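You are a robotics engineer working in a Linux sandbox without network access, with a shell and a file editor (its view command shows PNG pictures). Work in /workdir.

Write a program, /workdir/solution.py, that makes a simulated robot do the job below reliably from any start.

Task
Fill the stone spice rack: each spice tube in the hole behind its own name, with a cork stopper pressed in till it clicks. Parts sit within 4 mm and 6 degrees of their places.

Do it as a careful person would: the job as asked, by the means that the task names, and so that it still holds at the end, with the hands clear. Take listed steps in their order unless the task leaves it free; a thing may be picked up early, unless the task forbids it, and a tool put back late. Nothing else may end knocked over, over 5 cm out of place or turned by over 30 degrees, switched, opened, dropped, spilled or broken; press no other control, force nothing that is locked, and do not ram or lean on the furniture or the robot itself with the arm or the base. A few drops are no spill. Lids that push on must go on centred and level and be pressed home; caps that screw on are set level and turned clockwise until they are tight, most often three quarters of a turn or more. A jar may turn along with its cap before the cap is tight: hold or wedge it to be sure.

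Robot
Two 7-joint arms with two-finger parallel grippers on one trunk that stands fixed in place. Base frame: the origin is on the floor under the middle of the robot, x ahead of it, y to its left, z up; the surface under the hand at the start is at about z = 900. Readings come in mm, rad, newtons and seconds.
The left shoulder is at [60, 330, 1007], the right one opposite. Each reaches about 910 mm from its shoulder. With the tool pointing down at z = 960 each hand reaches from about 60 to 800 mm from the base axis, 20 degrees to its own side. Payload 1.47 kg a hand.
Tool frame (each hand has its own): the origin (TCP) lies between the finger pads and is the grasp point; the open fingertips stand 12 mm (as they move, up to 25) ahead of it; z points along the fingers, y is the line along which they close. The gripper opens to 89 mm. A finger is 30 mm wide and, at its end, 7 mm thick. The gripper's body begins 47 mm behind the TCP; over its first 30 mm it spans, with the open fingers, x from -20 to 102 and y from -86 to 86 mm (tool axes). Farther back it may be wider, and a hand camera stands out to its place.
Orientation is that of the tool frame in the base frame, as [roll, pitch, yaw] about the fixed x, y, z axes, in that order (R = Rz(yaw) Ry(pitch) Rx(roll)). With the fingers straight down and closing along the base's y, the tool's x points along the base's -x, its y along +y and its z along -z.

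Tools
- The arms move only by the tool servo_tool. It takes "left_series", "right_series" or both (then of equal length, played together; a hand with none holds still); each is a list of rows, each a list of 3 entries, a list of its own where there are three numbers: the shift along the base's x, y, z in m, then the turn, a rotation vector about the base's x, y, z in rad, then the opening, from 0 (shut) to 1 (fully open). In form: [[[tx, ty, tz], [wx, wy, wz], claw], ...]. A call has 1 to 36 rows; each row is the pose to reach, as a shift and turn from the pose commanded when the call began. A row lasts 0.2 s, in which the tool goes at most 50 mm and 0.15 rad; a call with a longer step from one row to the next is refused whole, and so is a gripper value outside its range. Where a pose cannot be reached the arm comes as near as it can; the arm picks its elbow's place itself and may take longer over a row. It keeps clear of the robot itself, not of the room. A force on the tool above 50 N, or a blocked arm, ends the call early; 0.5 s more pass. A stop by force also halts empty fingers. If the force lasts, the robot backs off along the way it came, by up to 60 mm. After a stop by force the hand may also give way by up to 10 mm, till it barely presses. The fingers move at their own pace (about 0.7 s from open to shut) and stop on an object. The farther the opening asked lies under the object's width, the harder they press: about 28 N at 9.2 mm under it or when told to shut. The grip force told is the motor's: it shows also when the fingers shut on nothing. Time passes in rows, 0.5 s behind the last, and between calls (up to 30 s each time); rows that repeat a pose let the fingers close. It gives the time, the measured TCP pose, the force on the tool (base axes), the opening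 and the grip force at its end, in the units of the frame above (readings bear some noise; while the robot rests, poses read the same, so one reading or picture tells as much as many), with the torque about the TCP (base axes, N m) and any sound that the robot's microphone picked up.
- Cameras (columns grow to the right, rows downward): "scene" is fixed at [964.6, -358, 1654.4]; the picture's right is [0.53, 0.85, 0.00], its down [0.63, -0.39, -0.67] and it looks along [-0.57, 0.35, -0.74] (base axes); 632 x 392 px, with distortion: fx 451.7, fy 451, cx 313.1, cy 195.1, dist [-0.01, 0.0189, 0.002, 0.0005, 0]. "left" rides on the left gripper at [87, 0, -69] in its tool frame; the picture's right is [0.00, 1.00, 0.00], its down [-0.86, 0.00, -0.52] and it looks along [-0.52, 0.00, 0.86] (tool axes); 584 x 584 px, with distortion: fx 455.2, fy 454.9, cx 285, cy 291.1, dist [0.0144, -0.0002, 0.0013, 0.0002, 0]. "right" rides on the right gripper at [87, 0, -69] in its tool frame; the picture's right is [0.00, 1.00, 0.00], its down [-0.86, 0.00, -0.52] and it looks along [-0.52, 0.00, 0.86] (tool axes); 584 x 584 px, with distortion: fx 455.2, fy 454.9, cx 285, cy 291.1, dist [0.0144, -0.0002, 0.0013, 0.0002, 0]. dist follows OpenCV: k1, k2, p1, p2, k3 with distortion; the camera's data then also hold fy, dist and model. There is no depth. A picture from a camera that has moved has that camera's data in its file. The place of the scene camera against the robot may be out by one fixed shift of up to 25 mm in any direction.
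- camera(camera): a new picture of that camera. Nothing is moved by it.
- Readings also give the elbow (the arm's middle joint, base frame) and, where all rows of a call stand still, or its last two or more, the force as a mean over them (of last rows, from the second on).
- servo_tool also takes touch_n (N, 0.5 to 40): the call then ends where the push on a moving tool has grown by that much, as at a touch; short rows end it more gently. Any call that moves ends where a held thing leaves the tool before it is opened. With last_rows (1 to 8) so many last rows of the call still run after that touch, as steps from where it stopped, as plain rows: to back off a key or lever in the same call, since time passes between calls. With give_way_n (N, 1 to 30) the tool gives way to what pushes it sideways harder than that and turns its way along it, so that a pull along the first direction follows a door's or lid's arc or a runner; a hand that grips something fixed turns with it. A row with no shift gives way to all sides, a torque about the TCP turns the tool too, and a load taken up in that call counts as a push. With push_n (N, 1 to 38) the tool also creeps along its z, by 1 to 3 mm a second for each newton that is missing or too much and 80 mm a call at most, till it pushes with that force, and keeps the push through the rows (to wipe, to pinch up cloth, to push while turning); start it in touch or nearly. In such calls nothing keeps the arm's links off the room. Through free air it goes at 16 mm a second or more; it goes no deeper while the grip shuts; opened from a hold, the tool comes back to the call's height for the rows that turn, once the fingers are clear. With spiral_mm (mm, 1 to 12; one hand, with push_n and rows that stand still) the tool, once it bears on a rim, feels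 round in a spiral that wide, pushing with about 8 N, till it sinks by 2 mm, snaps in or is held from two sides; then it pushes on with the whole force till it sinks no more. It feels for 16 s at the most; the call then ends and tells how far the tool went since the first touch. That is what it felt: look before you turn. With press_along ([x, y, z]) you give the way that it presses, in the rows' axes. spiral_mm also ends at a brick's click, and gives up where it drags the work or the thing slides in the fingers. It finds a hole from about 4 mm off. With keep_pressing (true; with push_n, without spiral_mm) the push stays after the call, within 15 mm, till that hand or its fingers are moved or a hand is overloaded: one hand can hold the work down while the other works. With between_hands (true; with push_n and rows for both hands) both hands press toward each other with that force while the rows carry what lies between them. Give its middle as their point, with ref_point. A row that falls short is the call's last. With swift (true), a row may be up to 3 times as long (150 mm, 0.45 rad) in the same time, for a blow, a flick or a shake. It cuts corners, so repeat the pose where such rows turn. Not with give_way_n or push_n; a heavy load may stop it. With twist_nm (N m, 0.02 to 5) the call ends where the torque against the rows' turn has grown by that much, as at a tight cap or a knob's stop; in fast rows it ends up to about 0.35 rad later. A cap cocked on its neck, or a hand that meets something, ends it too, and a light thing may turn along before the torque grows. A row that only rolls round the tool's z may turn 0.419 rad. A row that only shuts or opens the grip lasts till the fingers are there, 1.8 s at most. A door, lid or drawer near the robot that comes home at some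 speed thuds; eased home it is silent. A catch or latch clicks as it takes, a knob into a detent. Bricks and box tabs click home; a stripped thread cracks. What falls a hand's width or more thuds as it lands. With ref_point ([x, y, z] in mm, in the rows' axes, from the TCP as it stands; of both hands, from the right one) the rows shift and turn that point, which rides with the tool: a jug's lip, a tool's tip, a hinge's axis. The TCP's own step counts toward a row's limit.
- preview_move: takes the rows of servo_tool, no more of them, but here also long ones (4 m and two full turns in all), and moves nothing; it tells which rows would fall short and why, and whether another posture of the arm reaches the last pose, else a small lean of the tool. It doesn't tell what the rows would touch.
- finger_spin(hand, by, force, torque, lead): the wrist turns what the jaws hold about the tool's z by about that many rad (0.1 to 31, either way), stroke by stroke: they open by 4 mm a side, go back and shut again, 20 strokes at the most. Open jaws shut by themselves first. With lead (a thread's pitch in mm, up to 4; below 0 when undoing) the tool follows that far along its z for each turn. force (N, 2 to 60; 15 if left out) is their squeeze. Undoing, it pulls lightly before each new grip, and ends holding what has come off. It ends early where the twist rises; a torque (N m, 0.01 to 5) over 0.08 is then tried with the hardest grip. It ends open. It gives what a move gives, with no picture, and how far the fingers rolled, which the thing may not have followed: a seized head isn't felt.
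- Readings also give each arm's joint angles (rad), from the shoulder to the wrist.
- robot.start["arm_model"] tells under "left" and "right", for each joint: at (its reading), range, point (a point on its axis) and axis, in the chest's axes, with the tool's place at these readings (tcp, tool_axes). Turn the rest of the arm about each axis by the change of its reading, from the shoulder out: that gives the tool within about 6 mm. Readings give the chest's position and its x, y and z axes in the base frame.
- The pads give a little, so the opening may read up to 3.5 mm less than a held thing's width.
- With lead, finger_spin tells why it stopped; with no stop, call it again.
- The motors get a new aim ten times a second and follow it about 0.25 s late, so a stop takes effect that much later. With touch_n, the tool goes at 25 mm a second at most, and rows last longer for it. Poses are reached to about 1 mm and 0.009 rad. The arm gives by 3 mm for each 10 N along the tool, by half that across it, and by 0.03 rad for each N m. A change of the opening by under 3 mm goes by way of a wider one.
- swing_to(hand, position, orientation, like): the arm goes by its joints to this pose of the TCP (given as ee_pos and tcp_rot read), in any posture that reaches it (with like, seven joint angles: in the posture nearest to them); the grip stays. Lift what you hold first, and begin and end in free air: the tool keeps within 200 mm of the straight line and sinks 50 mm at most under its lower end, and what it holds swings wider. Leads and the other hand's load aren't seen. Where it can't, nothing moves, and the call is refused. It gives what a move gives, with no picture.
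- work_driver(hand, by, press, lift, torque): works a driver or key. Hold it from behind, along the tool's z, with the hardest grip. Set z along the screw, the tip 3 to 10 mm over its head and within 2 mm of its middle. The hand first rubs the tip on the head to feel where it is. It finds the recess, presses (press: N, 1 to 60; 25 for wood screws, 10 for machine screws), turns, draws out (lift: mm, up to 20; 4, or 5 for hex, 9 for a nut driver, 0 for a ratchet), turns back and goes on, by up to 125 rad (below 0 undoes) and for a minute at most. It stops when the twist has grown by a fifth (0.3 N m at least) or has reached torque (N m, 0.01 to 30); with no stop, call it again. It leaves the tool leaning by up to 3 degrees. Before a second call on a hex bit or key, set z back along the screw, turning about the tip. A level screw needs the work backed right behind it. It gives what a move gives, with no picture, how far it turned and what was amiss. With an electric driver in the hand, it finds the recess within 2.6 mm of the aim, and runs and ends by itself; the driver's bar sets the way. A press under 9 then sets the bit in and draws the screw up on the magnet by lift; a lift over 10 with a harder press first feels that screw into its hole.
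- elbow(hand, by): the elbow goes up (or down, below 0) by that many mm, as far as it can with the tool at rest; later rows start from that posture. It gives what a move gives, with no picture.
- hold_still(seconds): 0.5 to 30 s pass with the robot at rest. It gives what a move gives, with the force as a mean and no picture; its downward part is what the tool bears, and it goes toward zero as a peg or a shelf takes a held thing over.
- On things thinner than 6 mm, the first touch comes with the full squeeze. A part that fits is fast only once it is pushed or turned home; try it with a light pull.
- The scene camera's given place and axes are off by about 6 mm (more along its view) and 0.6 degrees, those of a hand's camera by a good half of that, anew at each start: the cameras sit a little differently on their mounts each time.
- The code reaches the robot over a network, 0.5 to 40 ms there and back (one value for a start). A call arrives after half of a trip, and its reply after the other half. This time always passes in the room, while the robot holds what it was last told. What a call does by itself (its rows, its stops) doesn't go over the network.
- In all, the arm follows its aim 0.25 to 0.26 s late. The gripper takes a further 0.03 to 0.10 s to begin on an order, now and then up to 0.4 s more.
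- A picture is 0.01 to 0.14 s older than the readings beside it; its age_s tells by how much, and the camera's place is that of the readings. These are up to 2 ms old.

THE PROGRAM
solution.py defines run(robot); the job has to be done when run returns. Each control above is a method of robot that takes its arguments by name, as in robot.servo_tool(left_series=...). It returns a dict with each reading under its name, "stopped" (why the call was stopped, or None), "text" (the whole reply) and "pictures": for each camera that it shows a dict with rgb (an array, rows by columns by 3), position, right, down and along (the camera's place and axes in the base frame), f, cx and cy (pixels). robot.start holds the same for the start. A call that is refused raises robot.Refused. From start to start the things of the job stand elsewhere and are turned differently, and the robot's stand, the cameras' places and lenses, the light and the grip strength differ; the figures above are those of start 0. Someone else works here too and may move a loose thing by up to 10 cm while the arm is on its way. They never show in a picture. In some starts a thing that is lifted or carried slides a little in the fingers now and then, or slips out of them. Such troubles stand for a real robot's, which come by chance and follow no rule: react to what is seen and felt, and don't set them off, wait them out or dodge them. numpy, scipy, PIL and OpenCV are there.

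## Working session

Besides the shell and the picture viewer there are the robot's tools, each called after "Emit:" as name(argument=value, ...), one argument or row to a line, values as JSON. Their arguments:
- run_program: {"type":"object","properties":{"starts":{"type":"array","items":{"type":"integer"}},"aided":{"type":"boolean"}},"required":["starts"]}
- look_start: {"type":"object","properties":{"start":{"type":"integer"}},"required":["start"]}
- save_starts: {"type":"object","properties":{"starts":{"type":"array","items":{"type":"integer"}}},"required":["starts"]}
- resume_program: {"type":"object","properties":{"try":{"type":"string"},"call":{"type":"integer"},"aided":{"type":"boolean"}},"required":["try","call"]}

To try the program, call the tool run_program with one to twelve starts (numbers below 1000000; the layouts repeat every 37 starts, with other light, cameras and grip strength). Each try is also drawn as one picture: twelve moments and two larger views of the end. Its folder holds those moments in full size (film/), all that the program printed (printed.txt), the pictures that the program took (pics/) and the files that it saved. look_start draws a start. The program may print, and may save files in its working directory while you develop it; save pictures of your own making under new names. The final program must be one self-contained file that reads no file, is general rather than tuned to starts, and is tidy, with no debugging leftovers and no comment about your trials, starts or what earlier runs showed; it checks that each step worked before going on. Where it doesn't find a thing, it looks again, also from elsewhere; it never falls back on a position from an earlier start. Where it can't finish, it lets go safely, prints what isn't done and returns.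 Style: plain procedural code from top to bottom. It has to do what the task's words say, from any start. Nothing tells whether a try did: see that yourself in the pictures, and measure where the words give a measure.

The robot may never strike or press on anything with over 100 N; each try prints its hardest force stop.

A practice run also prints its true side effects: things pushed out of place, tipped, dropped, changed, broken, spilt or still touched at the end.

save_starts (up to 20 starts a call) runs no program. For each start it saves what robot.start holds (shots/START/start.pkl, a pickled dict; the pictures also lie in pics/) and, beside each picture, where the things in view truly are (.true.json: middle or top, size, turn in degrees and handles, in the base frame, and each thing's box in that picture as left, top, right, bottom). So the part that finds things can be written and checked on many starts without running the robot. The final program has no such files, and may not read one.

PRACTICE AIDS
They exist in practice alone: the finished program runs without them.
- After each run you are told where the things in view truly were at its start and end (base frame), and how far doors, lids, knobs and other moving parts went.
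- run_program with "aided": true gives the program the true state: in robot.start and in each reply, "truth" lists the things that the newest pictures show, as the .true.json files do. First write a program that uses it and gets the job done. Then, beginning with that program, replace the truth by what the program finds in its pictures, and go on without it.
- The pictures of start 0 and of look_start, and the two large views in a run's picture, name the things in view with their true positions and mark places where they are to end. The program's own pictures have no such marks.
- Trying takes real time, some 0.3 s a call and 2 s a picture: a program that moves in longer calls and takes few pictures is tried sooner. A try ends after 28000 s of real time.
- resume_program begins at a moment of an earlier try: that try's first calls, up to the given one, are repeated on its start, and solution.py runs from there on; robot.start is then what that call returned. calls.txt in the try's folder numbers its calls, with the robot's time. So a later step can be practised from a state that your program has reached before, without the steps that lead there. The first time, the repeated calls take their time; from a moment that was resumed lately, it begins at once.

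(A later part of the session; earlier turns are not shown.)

```bash
cd /workdir; cat src/40_seeing.py
```

```text
# ---------------------------------------------------------------- finding the things


def standing(job, part=None):
    """The tubes and corks whose place is known, other than those in a hand."""
    held = [id(grip["thing"]) for grip in job["held"].values() if grip]
    return [thing for thing in job["things"] if id(thing) not in held and part in (None, thing["part"])]


def loose(job, part):
    return [thing for thing in standing(job, part) if thing["hole"] is None]


def in_hole(job, part, hole):
    return next((thing for thing in standing(job, part) if thing["hole"] == hole), None)


def forget(job, thing):
    job["things"] = [other for other in job["things"] if other is not thing]


def record(job, thing):
    forget(job, thing)
    job["things"].append(thing)


def lose(job, thing, reason):
    """Raises a setback after which this part is searched for, beginning at its last place."""
    forget(job, thing)
    job["lost"] = thing
    raise Setback(reason)


def missing(job):
    """The tubes, and one of the corks, whose place is not known."""
    known = [thing.get("name") for thing in job["things"]]
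    tubes = [{"part": TUBE, "name": name} for name in job["names"] if name not in known]
    return tubes + [{"part": CORK}] * (known.count(None) < 7)


def lying_places(job):
    """Points along the fallen parts that had to be left lying for now."""
    return [place for places in job["lying"].values() for place in places]


def set_rack(job, pose):
    job["rack"] = pose
    for thing in standing(job):
        if thing["hole"] is not None:
            thing["foot"] = hole_place(pose, thing["hole"], thing["part"]["seat"])


def look(job, hand):
    picture = job["robot"].camera(camera=hand)["pictures"][hand]
    log_picture(job, hand, picture)
    return make_view(picture, job["mount"][hand], finger_gap(job, hand))


def look_at(job, hand, point, height, heading=None, tilt=LOOK_TILT):
    """A picture with this point in its middle, as far as the arm reaches; height is that of the TCP."""
    axes = tool_axes(bearing(hand, point) if heading is None else heading, held_tilt(job, hand, tilt))
    camera, sight = axes @ CAMERA_AT, axes @ CAMERA_AXES[:, 2]
    travel(job, hand, point - camera + sight * (height + camera[2] - point[2]) / sight[2], axes)
    stay(job, hand)
    return look(job, hand)


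def without(view, job, things, rack=False):
    """The view with these things, what the hands hold and, if asked, the rack marked as hidden."""
    view = {**view, "free": view["free"].copy()}
    rods = [(thing["part"], thing["foot"], UP) for thing in things]
    rods += [(held["part"], *held_pose(job, hand)) for hand, held in job["held"].items() if held]
    for part, foot, axis in rods:
        ring = (part["radius"] + 1) * flat_ring(12)
        blank_out(view, np.vstack([foot + ring, foot + ring + part["height"] * axis]))
    if rack:
        corners = RACK_HALF * [(1, 1), (1, -1), (-1, 1), (-1, -1)]
        blank_out(view, np.vstack([on_body(job["rack"], corners, z) for z in (TABLE, RACK_TOP)]))
    return view


def racked(job):
    return [thing for thing in standing(job) if thing["hole"] is not None]


def empty_holes(job):
    return [hole for hole in range(7) if not in_hole(job, TUBE, hole)]


def labels_agree(view, pose, names):
    """Whether the labels in view fit their names better than those of their neighbours."""
    colours = label_colours(view, pose)
    shown = [k for k in range(7) if colours[k] is not None]
    misfit = [np.mean([min(colour_gap(colours[k], LABELS[names[k + shift]]), 1.0) if 0 <= k + shift < 7 else 0.5
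                       for k in shown] or [0]) for shift in (0, -2, -1, 1, 2)]
    return np.argmin(misfit) == 0


def check_rack(job, view, trust=0.0):
    """Refines the rack's pose if the view shows the rack where it was; gives the edge marks, or None."""
    view = without(view, job, standing(job, TUBE))
    pose, marks, share = fit_rack(view, job["rack"], empty_holes(job), trust)
    log("check_rack", pose - job["rack"], round(share, 2), 0 if marks is None else len(marks[0]))
    if share < 0.65 or not labels_agree(view, pose, job["names"]):
        return None
    set_rack(job, pose)
    return marks


def shows_rack(job, view):
    """Whether enough of the rack's edges lie in the view to tell if it has moved."""
    points = on_body(job["rack"], rack_outline(empty_holes(job))[0], RACK_TOP)
    return (sample(without(view, job, standing(job, TUBE)), "free", points) > 0.99).sum() > 40


def settle_rack(job, view, rough):
    """Fixes the rack's pose near a rough one, which may be out by whole holes; reads its labels the first time."""
    best = (0, None, None)
    for slip in (0, 1, -1, 2, -2):
        pose = rough + PITCH * slip * flat(rough[2])
        tubes = [{**thing, "foot": hole_place(pose, thing["hole"], thing["part"]["seat"])} for thing in racked(job)]
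        clear = without(view, job, tubes)
        pose, marks, share = fit_rack(clear, pose, empty_holes(job))
        names = job["names"] or (overhang(clear, pose) < 0.15 and read_labels([clear], pose))
        log("find_rack", slip, pose, round(share, 2), bool(names), marks and len(marks[0]), overhang(clear, pose))
        if share > 0.65 and len(marks[0]) > best[0] and names and labels_agree(clear, pose, names):
            best = (len(marks[0]), pose, names)
    if best[2]:
        job["names"] = best[2]
        set_rack(job, best[1])
        log_truth(job, "rack", best[1])
    return bool(best[2])


def find_rack(job, hand):
    """Looks for the rack from high up, from several places if need be."""
    middle = job["rack"][:2] if job["names"] else np.array([600, 0])
    for shift in ((0, 0), (0, 130), (0, -130), (130, 0), (-100, 0), (0, 260), (0, -260)):
        aim = at_height(middle + shift, RACK_TOP)
        for _ in range(2):
            hand = hand if job["held"][hand] and abs(aim[1]) < 250 else hand_for(aim, hand)
            view = look_at(job, hand, aim, SURVEY_HEIGHT)
            rough = search_rack(without(view, job, []), aim, 200, job["names"])
            if settle_rack(job, view, rough):
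                return
            aim = at_height(rough, RACK_TOP) - 60 * flat(bearing(hand, rough))
    raise Setback("the rack is not to be seen")


def calibrate(job, hand):
    """Pictures the rack in several attitudes, to learn how the camera sits on its mount and to reread the labels."""
    stations = [(0, 130, 0.0, 31), (0, 0, 0.8, 35), (90, 0, 0.3, 43), (-90, 0, -0.2, 22), (0, 0, -0.8, 35),
                (30, 40, -0.4, 45)]
    sightings = []
    for along, higher, turn, tilt in stations * 4:
        before = job["rack"]
        point = on_body(before, (along, 0), RACK_TOP)
        view = look_at(job, hand, point, FREE_HEIGHT + higher, bearing(hand, point) + turn, np.radians(tilt))
        marks = check_rack(job, view)
        if marks is not None:
            sightings.append((view, marks))
        else:
            find_rack(job, hand)
        if np.linalg.norm((job["rack"] - before) * [1, 1, 150]) > 14:
            sightings = []
        if len(sightings) >= len(stations):
            mount, pose, misfit = solve_mount(sightings, job["rack"])
            log("mount", hand, mount[:3], np.degrees(mount[3:]), round(misfit, 2))
            if misfit < 0.7:
                job["mount"][hand] = mount
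                job["names"] = read_labels([remount(view, mount) for view, _ in sightings], pose) or job["names"]
                log("names", job["names"])
                set_rack(job, pose)
                log_truth(job, "rack", pose)
                return
            sightings.pop(0)
    raise Setback(f"the {hand} camera could not be checked against the rack")


def wood_colour(view):
    rgb = view["rgb"][::4, ::4][view["free"][::4, ::4] > 0.99]
    warm = (np.abs(tint(rgb)) > 0.2) & (np.abs(np.angle(tint(rgb)) - 0.55) < 0.55)
    return np.median(rgb[warm] if warm.sum() > 200 else rgb, 0)


def exposure(view):
    """How bright the table shows compared with WOOD; its green tells where its red is at the camera's limit."""
    red, green, _ = wood_colour(view)
    return max(red / WOOD[0], green / WOOD[1] * (red > 245))


def name_costs(view, foot, others, names):
    """For each name, how badly it fits the label and the spice of the tube that stands here among the others."""
    points = skin(TUBE, view["at"], foot, UP)
    rays, spokes = unit(view["at"] - points), (points - foot) * [1, 1, 0]
    shown = sample(view, "free", points) > 0.99
    for other in others:
        for z in other[2] + np.linspace(0, TUBE["height"], 12):
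            crossing = points + rays * ((z - points[:, 2]) / rays[:, 2])[:, None]
            shown &= (z < points[:, 2]) | (np.linalg.norm((crossing - other)[:, :2], axis=1) > TUBE["radius"] + 2)
    label = shown & ((rays * spokes).sum(1) > 1.4) & (np.abs(points[:, 2] - foot[2] - 63) < 17) \
        & (np.linalg.norm(spokes, axis=1) > 13)
    spice = shown & (np.linalg.norm(spokes, axis=1) < 10)
    costs = np.zeros(len(names))
    for k, (patch, percentile, spread) in enumerate([(label, 50, (0.11, 0.06, 0.25)), (spice, 70, (0.16, 0.1, 0.2))]):
        if patch.sum() > 20 + 40 * k:
            seen = np.percentile(sample(view, "rgb", points[patch]), percentile, axis=0)
            wanted = np.minimum(exposure(view) * np.array([LOOKS[name][k] for name in names]), 255)
            hue, shade = tint(seen) - tint(wanted), np.log((seen.max() + 1) / wanted.max(1))
            costs += 4 * np.log1p(((np.c_[hue.real, hue.imag, shade] / spread) ** 2).sum(1) / 4)
    return costs


def name_tubes(job, views, feet, names):
    """A name for each of these tubes, and how much worse the next best choice of names would fit."""
    costs = np.zeros((len(feet), len(names)))
    for row, foot in zip(costs, feet):
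        for view in views:
            if fit_standing([view], TUBE["band"], foot, (1.5,))[1] > 0.35:
                row += name_costs(view, foot, [other for other in feet if other is not foot], names)
        for tube in loose(job, TUBE):
            row[names.index(tube["name"])] -= 10 * (np.linalg.norm(tube["foot"] - foot) < 3)
    rows, best = linear_sum_assignment(costs)
    rivals = [costs + 1e3 * np.outer(rows == row, np.arange(len(names)) == best[row]) for row in rows]
    margin = min(rival[linear_sum_assignment(rival)].sum() for rival in rivals) - costs[rows, best].sum()
    return [names[k] for k in best], margin


def floor_under(views, foot):
    """The height at which the tube here stands: in the pale carrier, or on the table."""
    ring, pale, in_view = at_height(foot, CARRIER_TOP) + 19 * flat_ring(36), 0, 0
    for view in views:
        rgb, free, wood = sample(view, "rgb", ring), sample(view, "free", ring), wood_colour(view)
        pale += free @ ((np.abs(tint(rgb)) < 0.5 * np.abs(tint(wood))) & (rgb.min(1) > 1.1 * wood[2]))
        in_view += free.sum()
    return HOLE_FLOOR if pale > 0.22 * in_view else TABLE


def spot_tubes(views, middle, span):
    """The feet of upright tubes that at least two of the views agree on, the clearest first."""
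    found = []
    grid = level_grid(middle, span, 1.25, HOLE_FLOOR + TUBE["band"][2] - 4)
    for top in peaks(ring_map(views, grid, TUBE["band"][0]), grid, 0.25, 24, 24):
        foot, _ = fit_standing(views, TUBE["band"], at_height(top, HOLE_FLOOR - 4), (4.0, 2.5), leeway=4.0)
        foot, share = fit_standing(views, TUBE["band"], at_height(foot, floor_under(views, foot)), (3.0, 2.0, 1.5))
        shares = sorted(fit_standing([view], TUBE["band"], foot, (1.5,))[1] for view in views)
        log("spot_tube", foot, round(share, 2), np.round(shares, 2)) if shares[-2] > 0.3 else 0
        if share > 0.5 and shares[-2] > 0.4 and all(np.linalg.norm(foot - other) > 22 for _, other in found):
            found.append((share, foot.round(1)))
    return [foot for _, foot in sorted(found, key=lambda pair: -pair[0])]


def find_tubes(job):
    """Finds the upright tubes that are not in the rack yet, and looks until it can tell them apart."""
    names = [name for name in job["names"] if all(thing.get("name") != name for thing in racked(job))]
    expected = [tube["foot"] for tube in loose(job, TUBE)]
    if len(expected) < len(names) and job["lost"] and job["lost"]["part"] is TUBE:
        expected.append(job["lost"]["foot"])
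    views, feet, found, margin = [], [], [], 0
    for shift in ((0, 30), (-60, -70), (70, -40), (-80, 40), (40, -150), (130, 40), (-120, -120), (0, -280)):
        unseen = [place for place in expected if all(np.linalg.norm((place - foot)[:2]) > 22 for foot in feet)]
        middle = np.mean(unseen or feet or [(550, 250, 0)], 0)
        aim = at_height(middle[:2] + shift, TABLE)
        view = look_at(job, hand_for(aim, "left"), aim, SURVEY_HEIGHT - 50)
        views.append(without(view, job, racked(job), rack=True))
        fresh = spot_tubes(views[-3:], middle, 280) if len(views) > 1 else []
        fresh = [foot for foot in fresh if off_rack(job["rack"], foot) > TUBE["radius"] - 2]
        feet = (fresh + [foot for foot in feet if all(np.linalg.norm(foot - new) > 22 for new in fresh)])[:len(names)]
        if feet:
            found, margin = name_tubes(job, views, feet, names)
        log("find_tubes", len(feet), len(names), margin)
        if len(feet) == len(names) and margin > 12:
            break
    if feet and margin < 3:
        raise Setback("the tubes can't be told apart")
    job["things"] = racked(job) + loose(job, CORK)
    for name, foot in zip(found, feet):
        job["things"].append({"part": TUBE, "name": name, "foot": foot, "hole": None})
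        log_truth(job, name + " tube", foot)
    job["sockets"] += [foot for foot in feet
                       if foot[2] > TABLE + 4 and all(np.linalg.norm(foot - known) > 8 for known in job["sockets"])]


def woody(view, points):
    """The share of these points, of those in view, that show the warm colours of wood and cork, which glare pales."""
    rgb, free = sample(view, "rgb", points), sample(view, "free", points)
    warm = (np.abs(tint(rgb)) > np.where(rgb[:, 0] > 250, 0.07, 0.13)) & (np.abs(np.angle(tint(rgb)) - 0.5) < 0.65)
    return free @ warm / (free.sum() + 1e-6)


def looks_like_cork(view, foot):
    """Whether the view shows a dark brown top here, with the table round it."""
    top = foot + CORK["height"] * UP + 8 * flat_ring(12)
    shade = np.median(sample(view, "rgb", top)[:, 0]) / (exposure(view) * WOOD[0])
    log("looks_like_cork", foot, round(shade, 2), woody(view, top), woody(view, foot + 30 * flat_ring(24)))
    return 0.3 < shade < 0.8 and woody(view, top) > 0.7 and woody(view, foot + 30 * flat_ring(24)) > 0.5


def spot_corks(job, view, middle, span):
    """The feet of the corks that stand on the table round this point."""
    view = without(view, job, standing(job, TUBE) + racked(job), rack=True)
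    grid = level_grid(middle, span, 1.25, TABLE + CORK["band"][2])
    fits = [fit_standing([view], CORK["band"], at_height(top, TABLE))
            for top in peaks(ring_map([view], grid, CORK["radius"]), grid, 0.45, 26, 14)]
    return [foot for foot, share in fits if share > 0.4 and looks_like_cork(view, foot) and in_the_open(job, foot)]


def note_corks(job, view, middle, span):
    """Brings the list of corks up to date with what this view shows."""
    feet = spot_corks(job, view, middle, span)
    clear = without(view, job, standing(job, TUBE) + racked(job), rack=True)
    for cork in loose(job, CORK):
        rim = cork["foot"] + CORK["height"] * UP + CORK["radius"] * flat_ring(12)
        if any(np.linalg.norm(foot - cork["foot"]) < 25 for foot in feet):
            cork["foot"] = feet.pop(int(np.argmin([np.linalg.norm(foot - cork["foot"]) for foot in feet])))
        elif np.abs(rim - middle)[:, :2].max() < span and sample(clear, "free", rim).min() > 0.99 \
                and fit_standing([clear], CORK["band"], cork["foot"])[1] < 0.65:
            forget(job, cork)
    job["things"] += [{"part": CORK, "foot": foot, "hole": None} for foot in feet
                      if all(np.linalg.norm((foot - place)[:2]) > 20 for place in lying_places(job))]


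def note_pots(job, views):
    """Notes big round things, so that the hands keep away from them."""
    grid = level_grid((700, -200), 520, 2.5, TABLE)
    clear = [without(view, job, standing(job), rack=True) for view in views]
    for middle in peaks(ring_map(clear, grid, POT_RADIUS), grid, 0.28 if len(views) > 1 else 0.43, 2 * POT_RADIUS, 3):
        others = np.array([thing["foot"] for thing in standing(job)] + job["pots"] + [at_height(job["rack"], TABLE)])
        if np.linalg.norm(others - middle, axis=1).min() > POT_RADIUS and middle[0] > others[:, 0].min():
            job["pots"].append(middle)
            log("pot", middle)


def note_plants(job, view):
    """Notes tall green things, so that the hands keep away from them."""
    colour = tint(view["rgb"])
    green = np.uint8((np.abs(colour) > 0.25) & (np.abs(np.angle(colour) - 1.6) < 0.5))
    _, _, blobs, middles = cv2.connectedComponentsWithStats(cv2.morphologyEx(green, cv2.MORPH_CLOSE, np.ones((7, 7))))
    for blob, middle in zip(blobs[1:], middles[1:]):
        if blob[cv2.CC_STAT_AREA] > 900:
            job["plants"].append(at_height(onto_plane(view, middle, PLANT_TOP - 80)[0], TABLE))
            log("plant", job["plants"][-1])


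def bulky_things(job, margin):
    """The pots and plants as upright cylinders: x, y, radius with this margin, top."""
    return ([(*pot[:2], POT_RADIUS + margin, POT_TOP) for pot in job["pots"]]
            + [(*plant[:2], PLANT_RADIUS + margin, PLANT_TOP) for plant in job["plants"]])


def in_the_open(job, place):
    """Whether this place lies outside the pots and well away from the plants."""
    return (all(np.linalg.norm(place - pot) > POT_RADIUS for pot in job["pots"])
            and all(np.linalg.norm(place - plant) > PLANT_RADIUS + 50 for plant in job["plants"]))


def find_corks(job):
    """Looks over the table until it has found a cork for each tube that lacks one."""
    wanted = sum(not in_hole(job, CORK, hole) for hole in range(7))
    views = []
    for spot in ((600, -290), (470, -270), (600, -60), (700, -330), (480, -430), (480, -60), (560, 170)):
        views.append(look_at(job, hand_for(spot), at_height(spot, TABLE), SURVEY_HEIGHT))
        note_corks(job, views[-1], at_height(spot, TABLE), 340)
        if len(views) > 1 and len(loose(job, CORK)) >= wanted:
            break
    note_pots(job, views)
    log_truth(job, "cork", [cork["foot"] for cork in loose(job, CORK)])


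def held_pose(job, hand):
    """Foot and axis of what the hand holds."""
    place, axes = hand_pose(job, hand)
    return place + axes @ job["held"][hand]["foot"], axes @ job["held"][hand]["axis"]


def skin(part, eye, foot, axis):
    """Points on the opaque surfaces of a part that show from the eye."""
    radius, low, high, _ = part["band"]
    near = unit(np.cross(np.cross(axis, eye - foot + 1e-3), axis))
    spokes = flat_ring(72) @ np.array([near, np.cross(axis, near), axis])
    facing = spokes[spokes @ (eye - foot) > radius + 2]
    wall = (foot + radius * facing + np.arange(low, high, 1.5)[:, None, None] * axis).reshape(-1, 3)
    top = np.vstack([foot + part["top"] * axis + r * spokes[::int(14 / r)] for r in np.arange(1, radius - 1, 1.0)])
    opening = top + (eye - top) * (max(high - part["top"], 0) / ((eye - top) @ axis))[:, None]
    return np.vstack([wall, top[np.linalg.norm(np.cross(opening - foot, axis), axis=1) < radius]])


def detail(view):
    """The view with a layer that has its fine pattern alone, free of light and shade."""
    pattern = cv2.GaussianBlur(view["log"], (0, 0), 1.0) - cv2.GaussianBlur(view["log"], (0, 0), 3.0)
    return {**view, "detail": np.tanh(pattern / 0.04)}


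def note_hold(job, hand, thing, view):
    """Records how a part that has just been gripped lies in the hand, and what it looks like there."""
    part, (place, axes) = thing["part"], hand_pose(job, hand)
    foot, _ = fit_standing([view], part["band"], thing["foot"], (1.0, 0.5))
    log("note_hold", (foot - thing["foot"]) @ axes, (foot - place) @ axes)
    points = skin(part, view["at"], foot, UP)
    job["held"][hand] = {"thing": thing, "part": part,
                         "foot": (foot - place) @ axes * [1, 0, 1], "axis": unit(UP @ axes * [1, 0, 1]),
                         "gripped": (place, axes, foot, UP), "camera": {key: view[key] for key in ("at", "axes")},
                         "skin": points, "pattern": sample(detail(view), "detail", points)}


def see_held(job, hand, view):
    """Finds how far the part has slid and turned in the fingers, by its pattern and outline as they were at first."""
    held = job["held"][hand]
    part, (place, axes, foot, axis), view = held["part"], held["gripped"], {**detail(view), **held["camera"]}
    middle, ways = foot + axis * part["height"] / 2, np.array([np.cross(axis, axes[:, 1]), axes[:, 1], -axis])
    outline, across = band_outline(view["at"], foot, axis, *part["band"])

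    def moved(points, slides):
        turns = Rotation.from_rotvec(slides[:, 3:] * ways[1]).as_matrix().transpose(0, 2, 1)
        return (points - middle) @ turns + (middle + slides[:, :3] @ ways)[:, None]

    def likeness(slides, every):
        seen = sample(view, "detail", moved(held["skin"][::every], slides)).reshape(len(slides), -1)
        return (unit(seen) @ unit(held["pattern"][::every].ravel())
                + outline_score(view, moved(outline[::2], slides), across[::2])
                - np.abs(slides) @ [0.04, 0.02, 0.003, 40 / part["height"]])

    steps = np.array([1.0, 0.5, 1.5, 0.02])
    slides = np.array(list(itertools.product(range(-3, 4), [0], range(-2, 16), range(-9, 10)))) * steps
    slides = slides[np.argsort(likeness(slides, 5))[-6:]]
    for scale in (0.5, 0.5, 0.25):
        slides = (slides[:, None] + scale * steps * list(itertools.product((0, -1, 1), repeat=4))).reshape(-1, 4)
        slides = slides[np.argsort(likeness(slides, 2))[-3:]]
    best, unmoved = likeness(np.array([slides[-1], np.zeros(4)]), 1)
    slid = best > unmoved + (0.12 if best > 0.95 else 0.3)
    if best > 0.6:
        ends = (moved(np.array([foot, foot + axis]), slides[-1:] * slid)[0] - place) @ axes
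        held["foot"], held["axis"] = ends[0] * [1, 0, 1], unit((ends[1] - ends[0]) * [1, 0, 1])
    log("see_held", slides[-1][:3], round(np.degrees(slides[-1][3]), 1), round(best, 2), round(unmoved, 2), "SLID" if slid else "")
    log_held(job, hand)
```

Emit:
run_program(
  starts=[1012,1013,1014,1015,1016,1017,1018,1019,1020,1021,1022,1023],
)

```text
start 1012: the program ran to its end; ended at 901 s after 740 calls; force stops 0; side effects: none; picture: runs/033_start1012/film.png
truly, at the start (base frame, mm): stone spice rack middle [616.0, -17.0, 919.0], turned -23.0 degrees; cinnamon tube middle [515.0, 242.0, 963.0], turned -89.0 degrees; cloves tube middle [576.0, 245.0, 963.0], turned -64.0 degrees; star anise tube middle [494.0, 285.0, 963.0], turned -39.0 degrees; cardamom tube middle [533.0, 331.0, 963.0], turned -89.0 degrees; orange peel tube middle [537.0, 199.0, 963.0], turned -64.0 degrees; allspice tube middle [555.0, 288.0, 963.0], turned -39.0 degrees; ginger tube middle [597.0, 202.0, 963.0], turned -89.0 degrees; cork stopper middle [537.0, -157.0, 913.0], turned -77.0 degrees; cork stopper middle [608.0, -254.0, 913.0], turned -113.0 degrees; cork stopper middle [526.0, -442.0, 913.0], turned 109.0 degrees; cork stopper middle [515.0, -294.0, 913.0], turned 172.0 degrees; cork stopper middle [581.0, -410.0, 913.0], turned -120.0 degrees; cork stopper middle [749.0, -218.0, 913.0], turned -139.0 degrees; cork stopper middle [694.0, -363.0, 913.0], turned -84.0 degrees; tube carrier middle [540.0, 254.0, 915.0], turned -64.0 degrees
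truly, at the end (base frame, mm): stone spice rack middle [616.0, -17.0, 919.0], turned -23.0 degrees; cinnamon tube middle [503.0, 47.0, 963.0], turned -112.0 degrees; cloves tube middle [542.0, 30.0, 963.0], turned -83.0 degrees; star anise tube middle [582.0, 13.0, 963.0], turned -36.0 degrees; cardamom tube middle [620.0, -4.0, 963.0], turned -136.0 degrees; orange peel tube middle [660.0, -20.0, 963.0], turned -176.0 degrees; allspice tube middle [699.0, -37.0, 963.0], turned 26.0 degrees; ginger tube middle [740.0, -55.0, 963.0], turned -153.0 degrees; cork stopper middle [740.0, -55.0, 1019.0], turned -63.0 degrees; cork stopper middle [699.0, -37.0, 1019.0], turned -97.0 degrees; cork stopper middle [660.0, -20.0, 1019.0], turned -14.0 degrees; cork stopper middle [582.0, 13.0, 1019.0], turned 162.0 degrees; cork stopper middle [542.0, 30.0, 1019.0], turned -124.0 degrees; cork stopper middle [620.0, -4.0, 1019.0], turned -146.0 degrees; cork stopper middle [503.0, 47.0, 1019.0], turned -84.0 degrees; tube carrier middle [540.0, 254.0, 915.0], turned -63.0 degrees
Setback: a part slipped out of the fingers
The rack is filled and corked.

start 1013: the program ran to its end; ended at 766 s after 644 calls; force stops 0; side effects: none; picture: runs/033_start1013/film.png
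truly, at the start (base frame, mm): stone spice rack middle [625.0, 39.0, 919.0], turned -24.0 degrees; cinnamon tube middle [530.0, 385.0, 963.0], turned -122.0 degrees; cloves tube middle [583.0, 354.0, 963.0], turned -97.0 degrees; star anise tube middle [536.0, 432.0, 963.0], turned -72.0 degrees; cardamom tube middle [595.0, 449.0, 963.0], turned -122.0 degrees; orange peel tube middle [524.0, 337.0, 963.0], turned -97.0 degrees; allspice tube middle [589.0, 402.0, 963.0], turned -72.0 degrees; ginger tube middle [577.0, 306.0, 963.0], turned -122.0 degrees; cork stopper middle [468.0, -113.0, 913.0], turned -67.0 degrees; cork stopper middle [426.0, -262.0, 913.0], turned 38.0 degrees; cork stopper middle [479.0, -272.0, 913.0], turned -91.0 degrees; cork stopper middle [646.0, -131.0, 913.0], turned -84.0 degrees; cork stopper middle [530.0, -311.0, 913.0], turned -60.0 degrees; cork stopper middle [542.0, -201.0, 913.0], turned -37.0 degrees; cork stopper middle [633.0, -286.0, 913.0], turned -95.0 degrees; tube carrier middle [558.0, 381.0, 915.0], turned -97.0 degrees
truly, at the end (base frame, mm): stone spice rack middle [625.0, 39.0, 919.0], turned -24.0 degrees; cloves tube middle [552.0, 86.0, 963.0], turned -118.0 degrees; star anise tube middle [592.0, 70.0, 963.0], turned -176.0 degrees; cardamom tube middle [632.0, 52.0, 963.0], turned -154.0 degrees; orange peel tube middle [670.0, 34.0, 963.0], turned -177.0 degrees; allspice tube middle [710.0, 16.0, 963.0], turned 148.0 degrees; ginger tube middle [749.0, -2.0, 963.0], turned 134.0 degrees; cork stopper middle [749.0, -2.0, 1019.0], turned -47.0 degrees; cork stopper middle [632.0, 52.0, 1019.0], turned 67.0 degrees; cork stopper middle [592.0, 70.0, 1019.0], turned -103.0 degrees; cork stopper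 middle [710.0, 16.0, 1019.0], turned -72.0 degrees; cork stopper middle [552.0, 86.0, 1019.0], turned -81.0 degrees; cork stopper middle [670.0, 34.0, 1019.0], turned -15.0 degrees; cork stopper middle [514.0, 105.0, 1019.0], turned -87.0 degrees; tube carrier middle [558.0, 381.0, 915.0], turned -97.0 degrees; steel stock pot middle [720.0, -453.0, 976.0], turned 0.0 degrees
The rack is filled and corked.

start 1014: the program ran to its end; ended at 732 s after 612 calls; force stops 0; side effects: none; picture: runs/033_start1014/film.png
truly, at the start (base frame, mm): stone spice rack middle [683.0, 90.0, 919.0], turned 168.0 degrees; cinnamon tube middle [593.0, 354.0, 963.0], turned -112.0 degrees; cloves tube middle [650.0, 333.0, 963.0], turned -87.0 degrees; star anise tube middle [590.0, 402.0, 963.0], turned -62.0 degrees; cardamom tube middle [645.0, 429.0, 963.0], turned -112.0 degrees; orange peel tube middle [596.0, 306.0, 963.0], turned -87.0 degrees; allspice tube middle [648.0, 381.0, 963.0], turned -62.0 degrees; ginger tube middle [653.0, 285.0, 963.0], turned -112.0 degrees; cork stopper middle [608.0, -45.0, 913.0], turned -115.0 degrees; cork stopper middle [565.0, -138.0, 913.0], turned -57.0 degrees; cork stopper middle [587.0, -297.0, 913.0], turned -53.0 degrees; cork stopper middle [625.0, -118.0, 913.0], turned -60.0 degrees; cork stopper middle [591.0, -215.0, 913.0], turned -114.0 degrees; cork stopper middle [731.0, -171.0, 913.0], turned 71.0 degrees; cork stopper middle [726.0, -232.0, 913.0], turned -62.0 degrees; last board on the long bench middle [600.0, -795.0, 904.0], turned -90.0 degrees
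truly, at the end (base frame, mm): stone spice rack middle [683.0, 90.0, 919.0], turned 168.0 degrees; cinnamon tube middle [805.0, 49.0, 963.0], turned -136.0 degrees; cloves tube middle [765.0, 60.0, 963.0], turned -23.0 degrees; star anise tube middle [723.0, 69.0, 963.0], turned -90.0 degrees; cardamom tube middle [679.0, 76.0, 963.0], turned 136.0 degrees; orange peel tube middle [636.0, 84.0, 963.0], turned -106.0 degrees; allspice tube middle [595.0, 93.0, 963.0], turned -90.0 degrees; ginger tube middle [554.0, 101.0, 963.0], turned -128.0 degrees; cork stopper middle [765.0, 60.0, 1019.0], turned -103.0 degrees; cork stopper middle [723.0, 69.0, 1019.0], turned -37.0 degrees; cork stopper middle [595.0, 93.0, 1019.0], turned -50.0 degrees; cork stopper middle [679.0, 76.0, 1019.0], turned -43.0 degrees; cork stopper middle [805.0, 49.0, 1019.0], turned -91.0 degrees; cork stopper middle [636.0, 84.0, 1019.0], turned 87.0 degrees; cork stopper middle [554.0, 101.0, 1019.0], turned -58.0 degrees; tube carrier middle [621.0, 356.0, 915.0], turned -87.0 degrees
The rack is filled and corked.

start 1015: the program ran to its end; ended at 687 s after 583 calls; force stops 0; side effects: none; picture: runs/033_start1015/film.png
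truly, at the start (base frame, mm): stone spice rack middle [669.0, 78.0, 919.0], turned 177.0 degrees; cinnamon tube middle [587.0, 269.0, 963.0], turned -100.0 degrees; cloves tube middle [647.0, 260.0, 963.0], turned -75.0 degrees; star anise tube middle [574.0, 316.0, 963.0], turned -50.0 degrees; cardamom tube middle [622.0, 353.0, 963.0], turned -100.0 degrees; orange peel tube middle [599.0, 223.0, 963.0], turned -75.0 degrees; allspice tube middle [635.0, 307.0, 963.0], turned -50.0 degrees; ginger tube middle [659.0, 214.0, 963.0], turned -100.0 degrees; cork stopper middle [648.0, -64.0, 913.0], turned -96.0 degrees; cork stopper middle [588.0, -122.0, 913.0], turned -125.0 degrees; cork stopper middle [580.0, -339.0, 913.0], turned -87.0 degrees; cork stopper middle [662.0, -117.0, 913.0], turned -80.0 degrees; cork stopper middle [605.0, -218.0, 913.0], turned -63.0 degrees; cork stopper middle [740.0, -117.0, 913.0], turned -90.0 degrees; cork stopper middle [726.0, -305.0, 913.0], turned 6.0 degrees
truly, at the end (base frame, mm): stone spice rack middle [669.0, 78.0, 919.0], turned 177.0 degrees; cinnamon tube middle [797.0, 56.0, 963.0], turned -124.0 degrees; cloves tube middle [755.0, 58.0, 963.0], turned -11.0 degrees; star anise tube middle [712.0, 60.0, 963.0], turned -62.0 degrees; cardamom tube middle [669.0, 64.0, 963.0], turned -72.0 degrees; orange peel tube middle [626.0, 67.0, 963.0], turned -79.0 degrees; allspice tube middle [581.0, 70.0, 963.0], turned -58.0 degrees; ginger tube middle [539.0, 72.0, 963.0], turned -105.0 degrees; cork stopper middle [755.0, 58.0, 1019.0], turned -82.0 degrees; cork stopper middle [712.0, 60.0, 1019.0], turned -96.0 degrees; cork stopper middle [581.0, 70.0, 1019.0], turned -70.0 degrees; cork stopper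 middle [669.0, 64.0, 1019.0], turned -64.0 degrees; cork stopper middle [797.0, 56.0, 1019.0], turned -35.0 degrees; cork stopper middle [626.0, 67.0, 1019.0], turned -90.0 degrees; cork stopper middle [539.0, 72.0, 1019.0], turned 57.0 degrees; tube carrier middle [614.0, 276.0, 915.0], turned -75.0 degrees
The rack is filled and corked.

start 1016: the program ran to its end; ended at 743 s after 635 calls; force stops 0; side effects: none; picture: runs/033_start1016/film.png
truly, at the start (base frame, mm): stone spice rack middle [560.0, 32.0, 919.0], turned -70.0 degrees; cinnamon tube middle [440.0, 361.0, 963.0], turned -122.0 degrees; cloves tube middle [492.0, 331.0, 963.0], turned -97.0 degrees; star anise tube middle [446.0, 409.0, 963.0], turned -72.0 degrees; cardamom tube middle [504.0, 426.0, 963.0], turned -122.0 degrees; orange peel tube middle [434.0, 314.0, 963.0], turned -97.0 degrees; allspice tube middle [498.0, 378.0, 963.0], turned -72.0 degrees; ginger tube middle [486.0, 283.0, 963.0], turned -122.0 degrees; cork stopper middle [423.0, -81.0, 913.0], turned -65.0 degrees; cork stopper middle [440.0, -203.0, 913.0], turned -92.0 degrees; cork stopper middle [426.0, -268.0, 913.0], turned -107.0 degrees; cork stopper middle [546.0, -222.0, 913.0], turned -93.0 degrees; cork stopper middle [677.0, -166.0, 913.0], turned 127.0 degrees; cork stopper middle [492.0, -185.0, 913.0], turned -174.0 degrees; cork stopper middle [692.0, -288.0, 913.0], turned -118.0 degrees; tube carrier middle [468.0, 358.0, 915.0], turned -97.0 degrees
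truly, at the end (base frame, mm): stone spice rack middle [560.0, 32.0, 919.0], turned -70.0 degrees; cinnamon tube middle [528.0, 158.0, 963.0], turned -180.0 degrees; cloves tube middle [545.0, 118.0, 963.0], turned -144.0 degrees; star anise tube middle [558.0, 76.0, 963.0], turned 166.0 degrees; cardamom tube middle [572.0, 38.0, 963.0], turned 179.0 degrees; orange peel tube middle [589.0, -2.0, 963.0], turned 155.0 degrees; allspice tube middle [604.0, -44.0, 963.0], turned 124.0 degrees; ginger tube middle [618.0, -84.0, 963.0], turned 118.0 degrees; cork stopper middle [545.0, 118.0, 1019.0], turned -72.0 degrees; cork stopper middle [558.0, 76.0, 1019.0], turned -128.0 degrees; cork stopper middle [589.0, -2.0, 1019.0], turned -107.0 degrees; cork stopper middle [528.0, 158.0, 1019.0], turned -88.0 degrees; cork stopper middle [604.0, -44.0, 1019.0], turned -151.0 degrees; cork stopper middle [572.0, 38.0, 1019.0], turned 174.0 degrees; cork stopper middle [618.0, -84.0, 1019.0], turned 6.0 degrees; tube carrier middle [468.0, 359.0, 915.0], turned -97.0 degrees
The rack is filled and corked.

start 1017: the program ran to its end; ended at 710 s after 618 calls; force stops 0; side effects: none; picture: runs/033_start1017/film.png
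truly, at the start (base frame, mm): stone spice rack middle [591.0, 61.0, 919.0], turned -136.0 degrees; cinnamon tube middle [446.0, 323.0, 963.0], turned -127.0 degrees; cloves tube middle [496.0, 288.0, 963.0], turned -102.0 degrees; star anise tube middle [456.0, 370.0, 963.0], turned -77.0 degrees; cardamom tube middle [515.0, 383.0, 963.0], turned -127.0 degrees; orange peel tube middle [436.0, 276.0, 963.0], turned -102.0 degrees; allspice tube middle [506.0, 336.0, 963.0], turned -77.0 degrees; ginger tube middle [486.0, 241.0, 963.0], turned -127.0 degrees; cork stopper middle [484.0, -120.0, 913.0], turned -82.0 degrees; cork stopper middle [414.0, -210.0, 913.0], turned -93.0 degrees; cork stopper middle [423.0, -284.0, 913.0], turned -104.0 degrees; cork stopper middle [613.0, -201.0, 913.0], turned 45.0 degrees; cork stopper middle [475.0, -209.0, 913.0], turned -61.0 degrees; cork stopper middle [538.0, -140.0, 913.0], turned -102.0 degrees; cork stopper middle [602.0, -111.0, 913.0], turned -65.0 degrees; tube carrier middle [473.0, 318.0, 915.0], turned -102.0 degrees
truly, at the end (base frame, mm): stone spice rack middle [591.0, 61.0, 919.0], turned -136.0 degrees; cinnamon tube middle [693.0, 140.0, 963.0], turned 174.0 degrees; cloves tube middle [662.0, 110.0, 963.0], turned 30.0 degrees; star anise tube middle [631.0, 80.0, 963.0], turned -53.0 degrees; cardamom tube middle [600.0, 50.0, 963.0], turned -171.0 degrees; orange peel tube middle [571.0, 21.0, 963.0], turned -66.0 degrees; allspice tube middle [539.0, -11.0, 963.0], turned -37.0 degrees; ginger tube middle [509.0, -40.0, 963.0], turned -151.0 degrees; cork stopper middle [600.0, 50.0, 1019.0], turned -47.0 degrees; cork stopper middle [693.0, 140.0, 1019.0], turned -20.0 degrees; cork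 stopper middle [539.0, -11.0, 1019.0], turned -80.0 degrees; cork stopper middle [509.0, -40.0, 1019.0], turned 89.0 degrees; cork stopper middle [662.0, 110.0, 1019.0], turned 18.0 degrees; cork stopper middle [631.0, 80.0, 1019.0], turned -51.0 degrees; cork stopper middle [571.0, 21.0, 1019.0], turned -31.0 degrees; tube carrier middle [473.0, 318.0, 915.0], turned -102.0 degrees
The rack is filled and corked.

start 1018: the program ran to its end; ended at 770 s after 667 calls; force stops 0; side effects: none; picture: runs/033_start1018/film.png
truly, at the start (base frame, mm): stone spice rack middle [595.0, -8.0, 919.0], turned -90.0 degrees; cinnamon tube middle [491.0, 302.0, 963.0], turned -101.0 degrees; cloves tube middle [551.0, 292.0, 963.0], turned -76.0 degrees; star anise tube middle [480.0, 348.0, 963.0], turned -51.0 degrees; cardamom tube middle [528.0, 385.0, 963.0], turned -101.0 degrees; orange peel tube middle [503.0, 255.0, 963.0], turned -76.0 degrees; allspice tube middle [540.0, 338.0, 963.0], turned -51.0 degrees; ginger tube middle [563.0, 245.0, 963.0], turned -101.0 degrees; cork stopper middle [383.0, -208.0, 913.0], turned -113.0 degrees; cork stopper middle [419.0, -278.0, 913.0], turned -117.0 degrees; cork stopper middle [429.0, -355.0, 913.0], turned -7.0 degrees; cork stopper middle [497.0, -244.0, 913.0], turned -67.0 degrees; cork stopper middle [503.0, -311.0, 913.0], turned -59.0 degrees; cork stopper middle [610.0, -273.0, 913.0], turned -103.0 degrees; cork stopper middle [618.0, -324.0, 913.0], turned -86.0 degrees; tube carrier middle [518.0, 308.0, 915.0], turned -76.0 degrees
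truly, at the end (base frame, mm): stone spice rack middle [595.0, -8.0, 919.0], turned -90.0 degrees; cinnamon tube middle [609.0, 122.0, 963.0], turned -123.0 degrees; cloves tube middle [610.0, 79.0, 963.0], turned -161.0 degrees; star anise tube middle [611.0, 35.0, 963.0], turned -79.0 degrees; cardamom tube middle [609.0, -7.0, 963.0], turned 172.0 degrees; orange peel tube middle [609.0, -50.0, 963.0], turned 137.0 degrees; allspice tube middle [608.0, -95.0, 963.0], turned -62.0 degrees; ginger tube middle [610.0, -136.0, 963.0], turned 114.0 degrees; cork stopper middle [609.0, 122.0, 1019.0], turned -105.0 degrees; cork stopper middle [609.0, -50.0, 1019.0], turned -22.0 degrees; cork stopper middle [609.0, -7.0, 1019.0], turned 97.0 degrees; cork stopper middle [610.0, 79.0, 1019.0], turned -92.0 degrees; cork stopper middle [611.0, 35.0, 1019.0], turned 9.0 degrees; cork stopper middle [608.0, -95.0, 1019.0], turned 9.0 degrees; cork stopper middle [610.0, -136.0, 1019.0], turned 6.0 degrees; tube carrier middle [518.0, 309.0, 915.0], turned -76.0 degrees
The rack is filled and corked.

start 1019: the program ran to its end; ended at 697 s after 595 calls; force stops 0; side effects: none; picture: runs/033_start1019/film.png
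truly, at the start (base frame, mm): stone spice rack middle [609.0, 60.0, 919.0], turned -50.0 degrees; cinnamon tube middle [642.0, 342.0, 963.0], turned -119.0 degrees; cloves tube middle [696.0, 314.0, 963.0], turned -94.0 degrees; star anise tube middle [645.0, 390.0, 963.0], turned -69.0 degrees; cardamom tube middle [703.0, 410.0, 963.0], turned -119.0 degrees; orange peel tube middle [638.0, 294.0, 963.0], turned -94.0 degrees; allspice tube middle [699.0, 362.0, 963.0], turned -69.0 degrees; ginger tube middle [692.0, 266.0, 963.0], turned -119.0 degrees; cork stopper middle [492.0, -120.0, 913.0], turned -76.0 degrees; cork stopper middle [477.0, -211.0, 913.0], turned -161.0 degrees; cork stopper middle [532.0, -258.0, 913.0], turned -63.0 degrees; cork stopper middle [593.0, -164.0, 913.0], turned -69.0 degrees; cork stopper middle [718.0, -164.0, 913.0], turned -121.0 degrees; cork stopper middle [645.0, -149.0, 913.0], turned -80.0 degrees; cork stopper middle [676.0, -245.0, 913.0], turned -74.0 degrees
truly, at the end (base frame, mm): stone spice rack middle [609.0, 60.0, 919.0], turned -50.0 degrees; cinnamon tube middle [537.0, 168.0, 963.0], turned -156.0 degrees; cloves tube middle [565.0, 134.0, 963.0], turned -122.0 degrees; star anise tube middle [591.0, 102.0, 963.0], turned 170.0 degrees; cardamom tube middle [619.0, 69.0, 963.0], turned 173.0 degrees; orange peel tube middle [647.0, 35.0, 963.0], turned 179.0 degrees; allspice tube middle [676.0, 2.0, 963.0], turned -29.0 degrees; ginger tube middle [704.0, -30.0, 963.0], turned 136.0 degrees; cork stopper middle [704.0, -30.0, 1019.0], turned -61.0 degrees; cork stopper middle [676.0, 2.0, 1019.0], turned -141.0 degrees; cork stopper middle [591.0, 102.0, 1019.0], turned -31.0 degrees; cork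 stopper middle [647.0, 35.0, 1019.0], turned -71.0 degrees; cork stopper middle [619.0, 69.0, 1019.0], turned -116.0 degrees; cork stopper middle [537.0, 168.0, 1019.0], turned -60.0 degrees; cork stopper middle [565.0, 134.0, 1019.0], turned -74.0 degrees; tube carrier middle [670.0, 340.0, 915.0], turned -94.0 degrees
The rack is filled and corked.

start 1020: the program ran to its end; ended at 779 s after 652 calls; force stops 0; side effects: none; picture: runs/033_start1020/film.png
truly, at the start (base frame, mm): stone spice rack middle [676.0, -134.0, 919.0], turned 22.0 degrees; cinnamon tube middle [499.0, 91.0, 963.0], turned -128.0 degrees; cloves tube middle [548.0, 55.0, 963.0], turned -103.0 degrees; star anise tube middle [510.0, 138.0, 963.0], turned -78.0 degrees; cardamom tube middle [570.0, 149.0, 963.0], turned -128.0 degrees; orange peel tube middle [488.0, 44.0, 963.0], turned -103.0 degrees; allspice tube middle [559.0, 102.0, 963.0], turned -78.0 degrees; ginger tube middle [537.0, 8.0, 963.0], turned -128.0 degrees; cork stopper middle [523.0, -339.0, 913.0], turned -57.0 degrees; cork stopper middle [540.0, -408.0, 913.0], turned -89.0 degrees; cork stopper middle [554.0, -494.0, 913.0], turned -77.0 degrees; cork stopper middle [609.0, -281.0, 913.0], turned -104.0 degrees; cork stopper middle [592.0, -358.0, 913.0], turned -111.0 degrees; cork stopper middle [707.0, -299.0, 913.0], turned 173.0 degrees; cork stopper middle [681.0, -425.0, 913.0], turned 144.0 degrees; tube carrier middle [526.0, 85.0, 915.0], turned -103.0 degrees
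truly, at the end (base frame, mm): stone spice rack middle [676.0, -135.0, 919.0], turned 22.0 degrees; cinnamon tube middle [550.0, -169.0, 963.0], turned -152.0 degrees; cloves tube middle [592.0, -154.0, 963.0], turned -162.0 degrees; star anise tube middle [630.0, -138.0, 963.0], turned -138.0 degrees; cardamom tube middle [672.0, -123.0, 963.0], turned -144.0 degrees; orange peel tube middle [711.0, -106.0, 963.0], turned -140.0 degrees; allspice tube middle [751.0, -89.0, 963.0], turned 6.0 degrees; ginger tube middle [792.0, -74.0, 963.0], turned -170.0 degrees; cork stopper middle [711.0, -106.0, 1019.0], turned -38.0 degrees; cork stopper middle [592.0, -154.0, 1019.0], turned -60.0 degrees; cork stopper middle [792.0, -74.0, 1019.0], turned -40.0 degrees; cork stopper middle [751.0, -89.0, 1019.0], turned -92.0 degrees; cork stopper middle [630.0, -138.0, 1019.0], turned -90.0 degrees; cork stopper middle [550.0, -169.0, 1019.0], turned -173.0 degrees; cork stopper middle [672.0, -123.0, 1019.0], turned 168.0 degrees; tube carrier middle [526.0, 85.0, 915.0], turned -103.0 degrees
The rack is filled and corked.

start 1021: the program ran to its end; ended at 1062 s after 885 calls; force stops 0; side effects: none; picture: runs/033_start1021/film.png
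truly, at the start (base frame, mm): stone spice rack middle [687.0, -68.0, 919.0], turned -136.0 degrees; cinnamon tube middle [596.0, 232.0, 963.0], turned -93.0 degrees; cloves tube middle [657.0, 230.0, 963.0], turned -68.0 degrees; star anise tube middle [578.0, 276.0, 963.0], turned -43.0 degrees; cardamom tube middle [621.0, 319.0, 963.0], turned -93.0 degrees; orange peel tube middle [614.0, 187.0, 963.0], turned -68.0 degrees; allspice tube middle [639.0, 275.0, 963.0], turned -43.0 degrees; ginger tube middle [675.0, 186.0, 963.0], turned -93.0 degrees; cork stopper middle [567.0, -259.0, 913.0], turned -106.0 degrees; cork stopper middle [490.0, -354.0, 913.0], turned -59.0 degrees; cork stopper middle [515.0, -418.0, 913.0], turned -83.0 degrees; cork stopper middle [491.0, -256.0, 913.0], turned -59.0 degrees; cork stopper middle [725.0, -251.0, 913.0], turned -67.0 degrees; cork stopper middle [625.0, -261.0, 913.0], turned -110.0 degrees; cork stopper middle [629.0, -382.0, 913.0], turned -121.0 degrees; tube carrier middle [622.0, 242.0, 915.0], turned -68.0 degrees
truly, at the end (base frame, mm): stone spice rack middle [687.0, -68.0, 919.0], turned -136.0 degrees; cinnamon tube middle [790.0, 11.0, 963.0], turned -133.0 degrees; cloves tube middle [760.0, -19.0, 963.0], turned -36.0 degrees; star anise tube middle [727.0, -48.0, 963.0], turned -19.0 degrees; cardamom tube middle [697.0, -77.0, 963.0], turned -86.0 degrees; orange peel tube middle [666.0, -107.0, 963.0], turned -80.0 degrees; allspice tube middle [634.0, -138.0, 963.0], turned -63.0 degrees; ginger tube middle [602.0, -167.0, 963.0], turned -120.0 degrees; cork stopper middle [602.0, -167.0, 1019.0], turned -95.0 degrees; cork stopper middle [666.0, -107.0, 1019.0], turned -30.0 degrees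; cork stopper middle [727.0, -48.0, 1019.0], turned -47.0 degrees; cork stopper middle [697.0, -77.0, 1019.0], turned -43.0 degrees; cork stopper middle [790.0, 11.0, 1019.0], turned -43.0 degrees; cork stopper middle [760.0, -19.0, 1019.0], turned -67.0 degrees; cork stopper middle [634.0, -138.0, 1019.0], turned -97.0 degrees; tube carrier middle [622.0, 242.0, 915.0], turned -68.0 degrees
Setback: a part slipped out of the fingers
The rack is filled and corked.

start 1022: the program ran to its end; ended at 1030 s after 845 calls; force stops 0; side effects: none; picture: runs/033_start1022/film.png
truly, at the start (base frame, mm): stone spice rack middle [730.0, 3.0, 919.0], turned -117.0 degrees; cinnamon tube middle [605.0, 288.0, 963.0], turned -123.0 degrees; cloves tube middle [657.0, 256.0, 963.0], turned -98.0 degrees; star anise tube middle [612.0, 335.0, 963.0], turned -73.0 degrees; cardamom tube middle [670.0, 351.0, 963.0], turned -123.0 degrees; orange peel tube middle [598.0, 240.0, 963.0], turned -98.0 degrees; allspice tube middle [664.0, 304.0, 963.0], turned -73.0 degrees; ginger tube middle [651.0, 208.0, 963.0], turned -123.0 degrees; cork stopper middle [577.0, -188.0, 913.0], turned -178.0 degrees; cork stopper middle [639.0, -199.0, 913.0], turned -84.0 degrees; cork stopper middle [565.0, -402.0, 913.0], turned -124.0 degrees; cork stopper middle [565.0, -309.0, 913.0], turned -145.0 degrees; cork stopper middle [620.0, -306.0, 913.0], turned -71.0 degrees; cork stopper middle [629.0, -250.0, 913.0], turned -103.0 degrees; cork stopper middle [763.0, -188.0, 913.0], turned -92.0 degrees; last board on the long bench middle [600.0, -845.0, 904.0], turned -90.0 degrees
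truly, at the end (base frame, mm): stone spice rack middle [730.0, 3.0, 919.0], turned -117.0 degrees; cinnamon tube middle [801.0, 111.0, 963.0], turned 169.0 degrees; cloves tube middle [782.0, 73.0, 963.0], turned -10.0 degrees; star anise tube middle [762.0, 35.0, 963.0], turned -81.0 degrees; cardamom tube middle [743.0, -5.0, 963.0], turned 153.0 degrees; orange peel tube middle [725.0, -42.0, 963.0], turned -91.0 degrees; allspice tube middle [705.0, -80.0, 963.0], turned -73.0 degrees; ginger tube middle [685.0, -120.0, 963.0], turned -136.0 degrees; cork stopper middle [801.0, 111.0, 1019.0], turned -166.0 degrees; cork stopper middle [685.0, -120.0, 1019.0], turned -52.0 degrees; cork stopper middle [782.0, 73.0, 1019.0], turned -71.0 degrees; cork stopper middle [762.0, 35.0, 1019.0], turned -97.0 degrees; cork stopper middle [743.0, -5.0, 1019.0], turned -23.0 degrees; cork stopper middle [705.0, -80.0, 1019.0], turned -125.0 degrees; cork stopper middle [725.0, -42.0, 1019.0], turned -73.0 degrees; tube carrier middle [633.0, 284.0, 915.0], turned -98.0 degrees
The rack is filled and corked.

start 1023: the program ran to its end; ended at 671 s after 586 calls; force stops 0; side effects: none; picture: runs/033_start1023/film.png
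truly, at the start (base frame, mm): stone spice rack middle [635.0, -89.0, 919.0], turned 144.0 degrees; cinnamon tube middle [559.0, 167.0, 963.0], turned -114.0 degrees; cloves tube middle [616.0, 144.0, 963.0], turned -89.0 degrees; star anise tube middle [558.0, 215.0, 963.0], turned -64.0 degrees; cardamom tube middle [614.0, 240.0, 963.0], turned -114.0 degrees; orange peel tube middle [561.0, 119.0, 963.0], turned -89.0 degrees; allspice tube middle [615.0, 192.0, 963.0], turned -64.0 degrees; ginger tube middle [617.0, 96.0, 963.0], turned -114.0 degrees; cork stopper middle [506.0, -290.0, 913.0], turned 17.0 degrees; cork stopper middle [473.0, -361.0, 913.0], turned -89.0 degrees; cork stopper middle [580.0, -455.0, 913.0], turned -109.0 degrees; cork stopper middle [567.0, -283.0, 913.0], turned 86.0 degrees; cork stopper middle [710.0, -336.0, 913.0], turned -52.0 degrees; cork stopper middle [646.0, -293.0, 913.0], turned -75.0 degrees; cork stopper middle [735.0, -392.0, 913.0], turned -77.0 degrees; tube carrier middle [587.0, 168.0, 915.0], turned -89.0 degrees
truly, at the end (base frame, mm): stone spice rack middle [635.0, -89.0, 919.0], turned 144.0 degrees; cinnamon tube middle [731.0, -177.0, 963.0], turned -154.0 degrees; cloves tube middle [696.0, -151.0, 963.0], turned -37.0 degrees; star anise tube middle [661.0, -126.0, 963.0], turned -88.0 degrees; cardamom tube middle [626.0, -101.0, 963.0], turned -90.0 degrees; orange peel tube middle [591.0, -75.0, 963.0], turned -105.0 degrees; allspice tube middle [557.0, -49.0, 963.0], turned -88.0 degrees; ginger tube middle [523.0, -25.0, 963.0], turned -130.0 degrees; cork stopper middle [696.0, -151.0, 1019.0], turned -7.0 degrees; cork stopper middle [626.0, -101.0, 1019.0], turned -98.0 degrees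; cork stopper middle [557.0, -49.0, 1019.0], turned -105.0 degrees; cork stopper middle [731.0, -177.0, 1019.0], turned 73.0 degrees; cork stopper middle [591.0, -75.0, 1019.0], turned -56.0 degrees; cork stopper middle [661.0, -126.0, 1019.0], turned -100.0 degrees; cork stopper middle [523.0, -25.0, 1019.0], turned -46.0 degrees; tube carrier middle [588.0, 168.0, 915.0], turned -89.0 degrees
The rack is filled and corked.
```

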